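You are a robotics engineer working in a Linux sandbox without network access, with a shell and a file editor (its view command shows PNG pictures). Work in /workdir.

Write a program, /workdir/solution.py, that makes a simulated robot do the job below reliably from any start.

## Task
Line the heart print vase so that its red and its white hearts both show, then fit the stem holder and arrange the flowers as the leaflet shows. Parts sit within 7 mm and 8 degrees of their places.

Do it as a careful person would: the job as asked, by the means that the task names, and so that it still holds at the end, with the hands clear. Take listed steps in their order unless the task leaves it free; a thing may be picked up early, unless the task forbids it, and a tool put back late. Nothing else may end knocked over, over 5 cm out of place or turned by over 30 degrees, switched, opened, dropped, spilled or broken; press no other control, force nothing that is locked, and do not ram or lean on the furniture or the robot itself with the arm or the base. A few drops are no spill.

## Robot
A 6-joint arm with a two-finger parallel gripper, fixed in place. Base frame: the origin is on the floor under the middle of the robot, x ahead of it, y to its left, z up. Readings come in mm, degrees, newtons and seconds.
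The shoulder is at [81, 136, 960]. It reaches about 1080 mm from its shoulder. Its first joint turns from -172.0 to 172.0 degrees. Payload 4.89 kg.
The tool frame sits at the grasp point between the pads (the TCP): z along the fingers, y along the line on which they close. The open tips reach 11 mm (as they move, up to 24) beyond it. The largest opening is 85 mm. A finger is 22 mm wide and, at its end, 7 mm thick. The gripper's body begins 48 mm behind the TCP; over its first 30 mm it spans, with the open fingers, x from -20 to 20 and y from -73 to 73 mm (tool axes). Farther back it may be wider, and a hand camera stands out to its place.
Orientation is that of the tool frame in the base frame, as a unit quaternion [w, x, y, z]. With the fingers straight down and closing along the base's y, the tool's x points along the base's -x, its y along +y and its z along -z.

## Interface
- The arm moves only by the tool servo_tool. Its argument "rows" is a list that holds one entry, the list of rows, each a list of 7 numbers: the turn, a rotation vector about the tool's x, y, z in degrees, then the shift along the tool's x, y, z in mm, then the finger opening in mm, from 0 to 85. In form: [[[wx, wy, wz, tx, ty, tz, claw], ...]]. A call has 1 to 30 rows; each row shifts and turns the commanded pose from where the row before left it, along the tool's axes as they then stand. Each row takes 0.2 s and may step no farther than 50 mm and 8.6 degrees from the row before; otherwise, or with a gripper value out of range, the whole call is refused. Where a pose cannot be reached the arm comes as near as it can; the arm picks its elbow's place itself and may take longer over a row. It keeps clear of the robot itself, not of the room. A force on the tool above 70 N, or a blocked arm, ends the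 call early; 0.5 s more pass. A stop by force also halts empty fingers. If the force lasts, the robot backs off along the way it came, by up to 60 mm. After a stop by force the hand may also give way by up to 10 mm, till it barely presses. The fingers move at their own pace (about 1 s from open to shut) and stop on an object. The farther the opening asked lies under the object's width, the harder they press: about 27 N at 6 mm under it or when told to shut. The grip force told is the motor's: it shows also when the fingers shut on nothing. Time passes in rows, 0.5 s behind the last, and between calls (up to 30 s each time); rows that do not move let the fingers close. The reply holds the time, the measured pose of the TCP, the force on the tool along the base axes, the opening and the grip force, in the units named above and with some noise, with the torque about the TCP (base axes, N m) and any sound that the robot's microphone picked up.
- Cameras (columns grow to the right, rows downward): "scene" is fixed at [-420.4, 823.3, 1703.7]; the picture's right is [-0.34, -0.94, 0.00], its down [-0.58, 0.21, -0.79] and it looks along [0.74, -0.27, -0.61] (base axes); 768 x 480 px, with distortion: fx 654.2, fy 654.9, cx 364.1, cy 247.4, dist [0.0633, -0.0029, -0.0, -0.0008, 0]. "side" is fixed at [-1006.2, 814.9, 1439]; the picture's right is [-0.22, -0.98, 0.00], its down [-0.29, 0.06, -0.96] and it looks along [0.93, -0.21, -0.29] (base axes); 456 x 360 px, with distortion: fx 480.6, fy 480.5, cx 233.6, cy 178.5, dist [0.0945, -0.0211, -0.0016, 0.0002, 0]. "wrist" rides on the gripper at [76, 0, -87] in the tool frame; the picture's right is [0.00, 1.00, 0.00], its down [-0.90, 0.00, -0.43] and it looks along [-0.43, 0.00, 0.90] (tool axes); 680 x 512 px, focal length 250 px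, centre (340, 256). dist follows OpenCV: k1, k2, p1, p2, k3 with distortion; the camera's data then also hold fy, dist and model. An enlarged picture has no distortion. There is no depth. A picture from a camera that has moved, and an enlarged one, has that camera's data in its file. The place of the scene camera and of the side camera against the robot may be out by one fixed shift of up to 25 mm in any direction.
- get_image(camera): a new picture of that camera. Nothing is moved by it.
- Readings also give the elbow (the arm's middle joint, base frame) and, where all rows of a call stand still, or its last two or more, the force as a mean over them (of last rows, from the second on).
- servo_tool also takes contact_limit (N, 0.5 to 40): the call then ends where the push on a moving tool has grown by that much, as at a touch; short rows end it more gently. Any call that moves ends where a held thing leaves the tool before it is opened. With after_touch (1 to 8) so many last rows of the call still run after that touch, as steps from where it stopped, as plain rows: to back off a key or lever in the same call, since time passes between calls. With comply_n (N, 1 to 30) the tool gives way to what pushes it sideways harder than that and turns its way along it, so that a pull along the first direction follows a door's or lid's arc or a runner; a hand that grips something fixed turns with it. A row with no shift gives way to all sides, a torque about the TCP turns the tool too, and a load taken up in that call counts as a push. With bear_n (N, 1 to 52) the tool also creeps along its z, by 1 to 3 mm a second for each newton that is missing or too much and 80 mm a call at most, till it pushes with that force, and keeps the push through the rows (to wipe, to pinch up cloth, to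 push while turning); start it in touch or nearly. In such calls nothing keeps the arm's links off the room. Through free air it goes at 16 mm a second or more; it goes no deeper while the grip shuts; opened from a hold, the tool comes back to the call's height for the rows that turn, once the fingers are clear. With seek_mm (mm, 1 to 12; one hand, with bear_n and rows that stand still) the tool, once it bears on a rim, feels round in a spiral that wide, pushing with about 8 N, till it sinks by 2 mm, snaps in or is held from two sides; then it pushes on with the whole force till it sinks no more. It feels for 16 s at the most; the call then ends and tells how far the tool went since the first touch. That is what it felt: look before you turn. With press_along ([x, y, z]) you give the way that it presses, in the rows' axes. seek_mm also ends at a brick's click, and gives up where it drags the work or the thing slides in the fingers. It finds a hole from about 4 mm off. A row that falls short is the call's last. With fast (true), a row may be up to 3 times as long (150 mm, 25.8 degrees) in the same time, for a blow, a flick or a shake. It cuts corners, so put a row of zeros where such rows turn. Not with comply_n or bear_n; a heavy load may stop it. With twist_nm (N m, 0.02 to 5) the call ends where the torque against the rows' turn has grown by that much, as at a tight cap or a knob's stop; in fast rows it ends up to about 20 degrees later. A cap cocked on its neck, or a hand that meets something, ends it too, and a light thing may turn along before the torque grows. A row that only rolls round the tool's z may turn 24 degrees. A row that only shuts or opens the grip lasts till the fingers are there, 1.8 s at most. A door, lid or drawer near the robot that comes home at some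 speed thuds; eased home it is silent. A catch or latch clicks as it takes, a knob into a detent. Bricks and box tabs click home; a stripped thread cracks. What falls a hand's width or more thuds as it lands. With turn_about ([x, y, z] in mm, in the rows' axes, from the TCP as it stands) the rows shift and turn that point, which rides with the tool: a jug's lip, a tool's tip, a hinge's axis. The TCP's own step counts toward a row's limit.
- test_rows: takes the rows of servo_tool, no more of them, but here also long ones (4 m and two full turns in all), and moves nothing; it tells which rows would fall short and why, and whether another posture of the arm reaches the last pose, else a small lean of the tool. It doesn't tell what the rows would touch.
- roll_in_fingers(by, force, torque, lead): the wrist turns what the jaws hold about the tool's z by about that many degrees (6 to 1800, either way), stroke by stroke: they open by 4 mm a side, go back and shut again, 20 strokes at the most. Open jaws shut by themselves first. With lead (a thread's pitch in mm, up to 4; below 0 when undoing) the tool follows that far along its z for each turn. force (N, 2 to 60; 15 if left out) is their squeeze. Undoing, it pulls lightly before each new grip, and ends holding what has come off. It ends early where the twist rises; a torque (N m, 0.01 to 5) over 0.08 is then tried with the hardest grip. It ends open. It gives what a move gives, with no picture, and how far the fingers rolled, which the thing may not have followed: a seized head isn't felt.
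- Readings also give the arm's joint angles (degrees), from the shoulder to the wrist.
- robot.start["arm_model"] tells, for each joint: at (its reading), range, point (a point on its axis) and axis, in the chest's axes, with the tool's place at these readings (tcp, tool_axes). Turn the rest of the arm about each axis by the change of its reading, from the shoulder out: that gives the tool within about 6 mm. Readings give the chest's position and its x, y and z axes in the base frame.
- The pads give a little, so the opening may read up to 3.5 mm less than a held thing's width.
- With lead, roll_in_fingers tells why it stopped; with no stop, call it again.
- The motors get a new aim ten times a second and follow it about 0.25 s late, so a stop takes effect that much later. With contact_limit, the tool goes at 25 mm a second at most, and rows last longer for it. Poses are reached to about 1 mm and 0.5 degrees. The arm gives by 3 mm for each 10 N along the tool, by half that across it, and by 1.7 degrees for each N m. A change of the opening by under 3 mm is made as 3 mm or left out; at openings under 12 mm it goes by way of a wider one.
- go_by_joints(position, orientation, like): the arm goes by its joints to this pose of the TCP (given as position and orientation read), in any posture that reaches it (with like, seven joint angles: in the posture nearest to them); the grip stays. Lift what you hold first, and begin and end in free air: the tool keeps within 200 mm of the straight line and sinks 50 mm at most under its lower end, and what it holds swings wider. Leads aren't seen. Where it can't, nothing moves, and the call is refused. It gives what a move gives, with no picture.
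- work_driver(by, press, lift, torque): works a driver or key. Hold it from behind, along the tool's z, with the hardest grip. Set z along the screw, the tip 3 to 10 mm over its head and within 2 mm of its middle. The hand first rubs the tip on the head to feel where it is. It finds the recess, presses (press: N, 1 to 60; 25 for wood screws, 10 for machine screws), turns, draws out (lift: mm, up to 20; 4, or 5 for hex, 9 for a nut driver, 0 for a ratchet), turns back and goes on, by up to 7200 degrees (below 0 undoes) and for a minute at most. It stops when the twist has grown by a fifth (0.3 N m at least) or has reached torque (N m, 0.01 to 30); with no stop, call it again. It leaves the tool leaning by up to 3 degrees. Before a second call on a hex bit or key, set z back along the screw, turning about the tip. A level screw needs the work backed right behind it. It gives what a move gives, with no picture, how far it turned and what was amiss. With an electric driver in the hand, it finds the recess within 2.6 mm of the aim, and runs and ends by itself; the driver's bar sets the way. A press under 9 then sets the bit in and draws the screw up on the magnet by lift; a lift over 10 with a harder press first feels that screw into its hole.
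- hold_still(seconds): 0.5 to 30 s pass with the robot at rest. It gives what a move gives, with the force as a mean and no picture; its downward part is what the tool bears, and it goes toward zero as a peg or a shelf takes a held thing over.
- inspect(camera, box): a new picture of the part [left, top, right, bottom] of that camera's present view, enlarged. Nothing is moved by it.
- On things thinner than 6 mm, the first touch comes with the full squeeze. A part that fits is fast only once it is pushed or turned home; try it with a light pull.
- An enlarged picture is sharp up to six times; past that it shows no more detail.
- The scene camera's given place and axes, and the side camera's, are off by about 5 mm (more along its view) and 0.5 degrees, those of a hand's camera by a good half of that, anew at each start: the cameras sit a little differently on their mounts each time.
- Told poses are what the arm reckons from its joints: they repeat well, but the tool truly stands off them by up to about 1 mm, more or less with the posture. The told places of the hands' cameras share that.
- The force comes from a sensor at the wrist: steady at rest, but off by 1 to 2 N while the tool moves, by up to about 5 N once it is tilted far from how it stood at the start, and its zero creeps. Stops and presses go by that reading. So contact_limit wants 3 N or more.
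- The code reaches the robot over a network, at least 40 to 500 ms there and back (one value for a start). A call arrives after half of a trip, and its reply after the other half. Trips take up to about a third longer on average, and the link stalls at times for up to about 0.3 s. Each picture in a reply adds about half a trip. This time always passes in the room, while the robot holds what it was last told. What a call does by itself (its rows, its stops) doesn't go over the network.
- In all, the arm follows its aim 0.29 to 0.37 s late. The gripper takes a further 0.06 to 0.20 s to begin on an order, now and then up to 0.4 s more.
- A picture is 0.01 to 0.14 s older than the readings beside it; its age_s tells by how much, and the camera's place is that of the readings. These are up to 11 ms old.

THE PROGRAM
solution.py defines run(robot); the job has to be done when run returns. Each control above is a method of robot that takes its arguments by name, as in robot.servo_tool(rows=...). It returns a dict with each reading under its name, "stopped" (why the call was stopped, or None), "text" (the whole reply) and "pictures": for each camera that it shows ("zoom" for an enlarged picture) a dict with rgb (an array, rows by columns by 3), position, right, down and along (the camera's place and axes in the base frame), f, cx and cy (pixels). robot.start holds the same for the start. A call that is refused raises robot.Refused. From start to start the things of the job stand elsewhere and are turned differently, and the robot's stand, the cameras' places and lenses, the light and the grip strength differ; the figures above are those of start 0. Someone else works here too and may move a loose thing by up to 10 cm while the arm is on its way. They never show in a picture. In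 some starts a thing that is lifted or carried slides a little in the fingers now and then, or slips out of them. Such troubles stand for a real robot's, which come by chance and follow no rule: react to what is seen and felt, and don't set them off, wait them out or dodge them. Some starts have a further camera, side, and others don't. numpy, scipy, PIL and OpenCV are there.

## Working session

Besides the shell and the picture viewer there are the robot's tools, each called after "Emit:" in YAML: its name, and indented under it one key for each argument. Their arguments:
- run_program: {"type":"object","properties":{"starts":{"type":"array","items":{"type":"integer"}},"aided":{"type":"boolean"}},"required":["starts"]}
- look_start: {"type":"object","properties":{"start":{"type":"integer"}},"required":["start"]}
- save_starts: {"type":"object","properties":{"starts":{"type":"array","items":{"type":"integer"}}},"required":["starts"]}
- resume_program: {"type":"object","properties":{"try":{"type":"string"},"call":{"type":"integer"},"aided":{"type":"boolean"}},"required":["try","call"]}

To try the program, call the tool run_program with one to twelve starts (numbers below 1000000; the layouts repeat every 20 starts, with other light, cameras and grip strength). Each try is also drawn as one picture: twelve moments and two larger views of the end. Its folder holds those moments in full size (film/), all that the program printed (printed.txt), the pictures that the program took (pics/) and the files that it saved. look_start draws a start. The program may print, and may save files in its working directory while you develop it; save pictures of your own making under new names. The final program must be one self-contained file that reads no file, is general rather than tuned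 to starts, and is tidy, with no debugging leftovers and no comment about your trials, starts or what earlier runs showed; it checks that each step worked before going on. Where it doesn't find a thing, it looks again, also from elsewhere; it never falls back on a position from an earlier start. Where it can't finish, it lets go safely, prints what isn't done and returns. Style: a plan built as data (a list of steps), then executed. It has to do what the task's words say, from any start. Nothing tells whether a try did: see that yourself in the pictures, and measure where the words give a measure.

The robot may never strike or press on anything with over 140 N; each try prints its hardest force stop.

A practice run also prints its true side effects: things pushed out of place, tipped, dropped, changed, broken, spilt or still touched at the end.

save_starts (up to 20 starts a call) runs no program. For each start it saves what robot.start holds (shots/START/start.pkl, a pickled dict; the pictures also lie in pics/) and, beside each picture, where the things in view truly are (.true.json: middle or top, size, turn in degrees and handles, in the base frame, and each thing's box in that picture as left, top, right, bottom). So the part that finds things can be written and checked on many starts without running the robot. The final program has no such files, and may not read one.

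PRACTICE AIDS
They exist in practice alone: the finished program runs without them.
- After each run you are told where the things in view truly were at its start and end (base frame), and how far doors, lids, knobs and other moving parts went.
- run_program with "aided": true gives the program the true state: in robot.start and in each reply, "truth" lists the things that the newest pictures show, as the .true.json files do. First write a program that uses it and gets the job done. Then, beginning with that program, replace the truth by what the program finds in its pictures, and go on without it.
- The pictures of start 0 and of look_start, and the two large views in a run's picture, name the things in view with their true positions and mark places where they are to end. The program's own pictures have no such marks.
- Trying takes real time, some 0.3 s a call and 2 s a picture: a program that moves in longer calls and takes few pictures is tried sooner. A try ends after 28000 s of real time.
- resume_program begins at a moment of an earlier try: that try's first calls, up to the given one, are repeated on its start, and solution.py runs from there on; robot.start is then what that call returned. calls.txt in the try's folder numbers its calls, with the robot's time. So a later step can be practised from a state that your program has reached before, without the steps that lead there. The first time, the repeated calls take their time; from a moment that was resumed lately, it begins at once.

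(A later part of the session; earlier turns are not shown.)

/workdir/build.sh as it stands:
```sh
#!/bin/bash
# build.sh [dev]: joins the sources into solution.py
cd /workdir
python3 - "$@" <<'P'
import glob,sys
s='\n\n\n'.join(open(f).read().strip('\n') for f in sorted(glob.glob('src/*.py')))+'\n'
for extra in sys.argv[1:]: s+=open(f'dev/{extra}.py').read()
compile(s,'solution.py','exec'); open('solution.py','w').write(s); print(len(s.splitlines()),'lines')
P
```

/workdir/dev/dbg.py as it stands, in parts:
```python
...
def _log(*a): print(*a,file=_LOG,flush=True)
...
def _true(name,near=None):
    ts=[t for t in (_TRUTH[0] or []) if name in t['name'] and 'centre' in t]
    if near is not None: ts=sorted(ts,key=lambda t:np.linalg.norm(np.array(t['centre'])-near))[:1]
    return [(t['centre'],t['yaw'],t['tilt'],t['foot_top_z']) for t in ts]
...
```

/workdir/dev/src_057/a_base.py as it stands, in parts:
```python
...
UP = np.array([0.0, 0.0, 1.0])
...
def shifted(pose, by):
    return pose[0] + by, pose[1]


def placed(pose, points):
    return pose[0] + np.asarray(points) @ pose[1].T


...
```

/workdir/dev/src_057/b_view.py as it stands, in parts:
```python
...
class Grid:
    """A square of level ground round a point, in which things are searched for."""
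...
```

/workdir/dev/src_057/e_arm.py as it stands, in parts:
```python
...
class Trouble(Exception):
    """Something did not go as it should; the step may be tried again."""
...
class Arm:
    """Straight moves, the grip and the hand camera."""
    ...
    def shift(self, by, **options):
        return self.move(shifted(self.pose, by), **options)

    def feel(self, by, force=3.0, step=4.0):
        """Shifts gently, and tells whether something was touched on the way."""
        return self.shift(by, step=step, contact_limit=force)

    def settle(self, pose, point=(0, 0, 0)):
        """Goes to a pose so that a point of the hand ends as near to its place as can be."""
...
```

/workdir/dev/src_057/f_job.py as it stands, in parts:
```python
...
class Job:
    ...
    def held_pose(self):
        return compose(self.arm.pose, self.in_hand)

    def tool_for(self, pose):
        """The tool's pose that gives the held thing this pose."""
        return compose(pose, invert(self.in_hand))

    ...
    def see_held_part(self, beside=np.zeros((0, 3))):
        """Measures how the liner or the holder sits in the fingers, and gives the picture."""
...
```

```bash
cd /workdir && cat > dev/x_nest.py <<'P'

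PLAN=PLAN[:3]
_settle=Arm.settle
def _nest(self, pose, drop, sink, play, force):
    def hits(offset):
        return np.exp(-(np.linalg.norm((spots - offset)[..., :2], axis=-1) / play) ** 4)
    spots = Grid(np.zeros(2), 6, 0.3).points.reshape(-1, 3)
    chance, spot = (4 + (spots ** 2).sum(1)) ** -3, np.zeros(3)
    for count in range(30):
        before, foot = self.in_hand, placed(self.in_hand, -drop * UP)
        self.arm.settle(self.tool_for(shifted(pose, spot + 5 * UP)), foot)
        self.arm.feel(-(sink + 7) * UP, force * (1 + count / 20), 2)
        self.see_held_part()
        seen=self.held_pose()
        slid = np.linalg.norm(placed(self.in_hand, -drop * UP) - foot) > play + 0.7
        if not slid and self.held is self.holder:
            self.in_hand = before
        offset = placed(self.held_pose(), -drop * UP) - placed(pose, -drop * UP)
        _log('NEST',self.held.name[:6],sink,count,'spot',spot[:2],'off',offset,'seen',seen[0],'tilt',seen[1][:2,2]*57.3,'slid',slid,'true',_true(self.held.name.split()[-1],seen[0]),_true('vase'),_true('pink card'))
        if offset[2] < -sink * (0.72 - count / 200):
            return
        self.arm.shift((5 - offset[2]) * UP)
        if not slid:
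            chance *= 1 - 0.8 * hits(offset)
            spot = spots[np.argmax(hits(spots[:, None]) @ chance)]
    self.arm.shift(45 * UP, step=10)
    raise Trouble(f"the {self.held.name} does not go in")
Job.nest=_nest
P
./build.sh dbg x_nest
```

```text
1932 lines
```

Emit:
run_program:
  starts: [141]
  aided: true

```text
start 141: the program ran to its end; ended at 201 s after 144 calls; force stops 0; side effects: none; picture: runs/058_start141/film.png
truly, at the start (base frame, mm): heart print vase middle [535.0, 692.0, 833.0], turned 30.0 degrees; pink card liner middle [404.0, 818.0, 831.0], turned -45.0 degrees; stem holder middle [329.0, 743.0, 796.0], turned -45.0 degrees; heart pick middle [709.0, 531.0, 864.0], turned -60.0 degrees; red rose middle [670.0, 597.0, 848.0], turned -60.0 degrees; white rosebud middle [563.0, 532.0, 831.0], turned -60.0 degrees; red rose middle [745.0, 466.0, 848.0], turned -60.0 degrees; pink rosebud middle [601.0, 470.0, 831.0], turned -60.0 degrees; red rose middle [617.0, 566.0, 848.0], turned -60.0 degrees; white rosebud middle [638.0, 405.0, 831.0], turned -60.0 degrees; red rose middle [691.0, 435.0, 848.0], turned -60.0 degrees; pink rosebud middle [653.0, 500.0, 831.0], turned -60.0 degrees
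truly, at the end (base frame, mm): heart print vase middle [535.0, 692.0, 833.0], turned 30.0 degrees; pink card liner middle [536.0, 692.0, 835.0], turned -60.0 degrees; stem holder middle [536.0, 692.0, 903.0], turned -37.0 degrees; heart pick middle [709.0, 531.0, 864.0], turned -60.0 degrees; red rose middle [670.0, 597.0, 848.0], turned -60.0 degrees; white rosebud middle [563.0, 532.0, 831.0], turned -60.0 degrees; red rose middle [745.0, 466.0, 848.0], turned -60.0 degrees; pink rosebud middle [601.0, 470.0, 831.0], turned -60.0 degrees; red rose middle [617.0, 566.0, 848.0], turned -60.0 degrees; white rosebud middle [638.0, 405.0, 831.0], turned -60.0 degrees; red rose middle [691.0, 435.0, 848.0], turned -60.0 degrees; pink rosebud middle [653.0, 500.0, 831.0], turned -60.0 degrees; leaflet middle [771.0, 700.0, 893.0], turned -45.0 degrees; stem block middle [654.0, 500.0, 780.0], turned -60.0 degrees; liner board middle [322.0, 824.0, 764.0], turned -45.0 degrees; red card liner middle [240.0, 829.0, 831.0], turned -45.0 degrees
All done.
```

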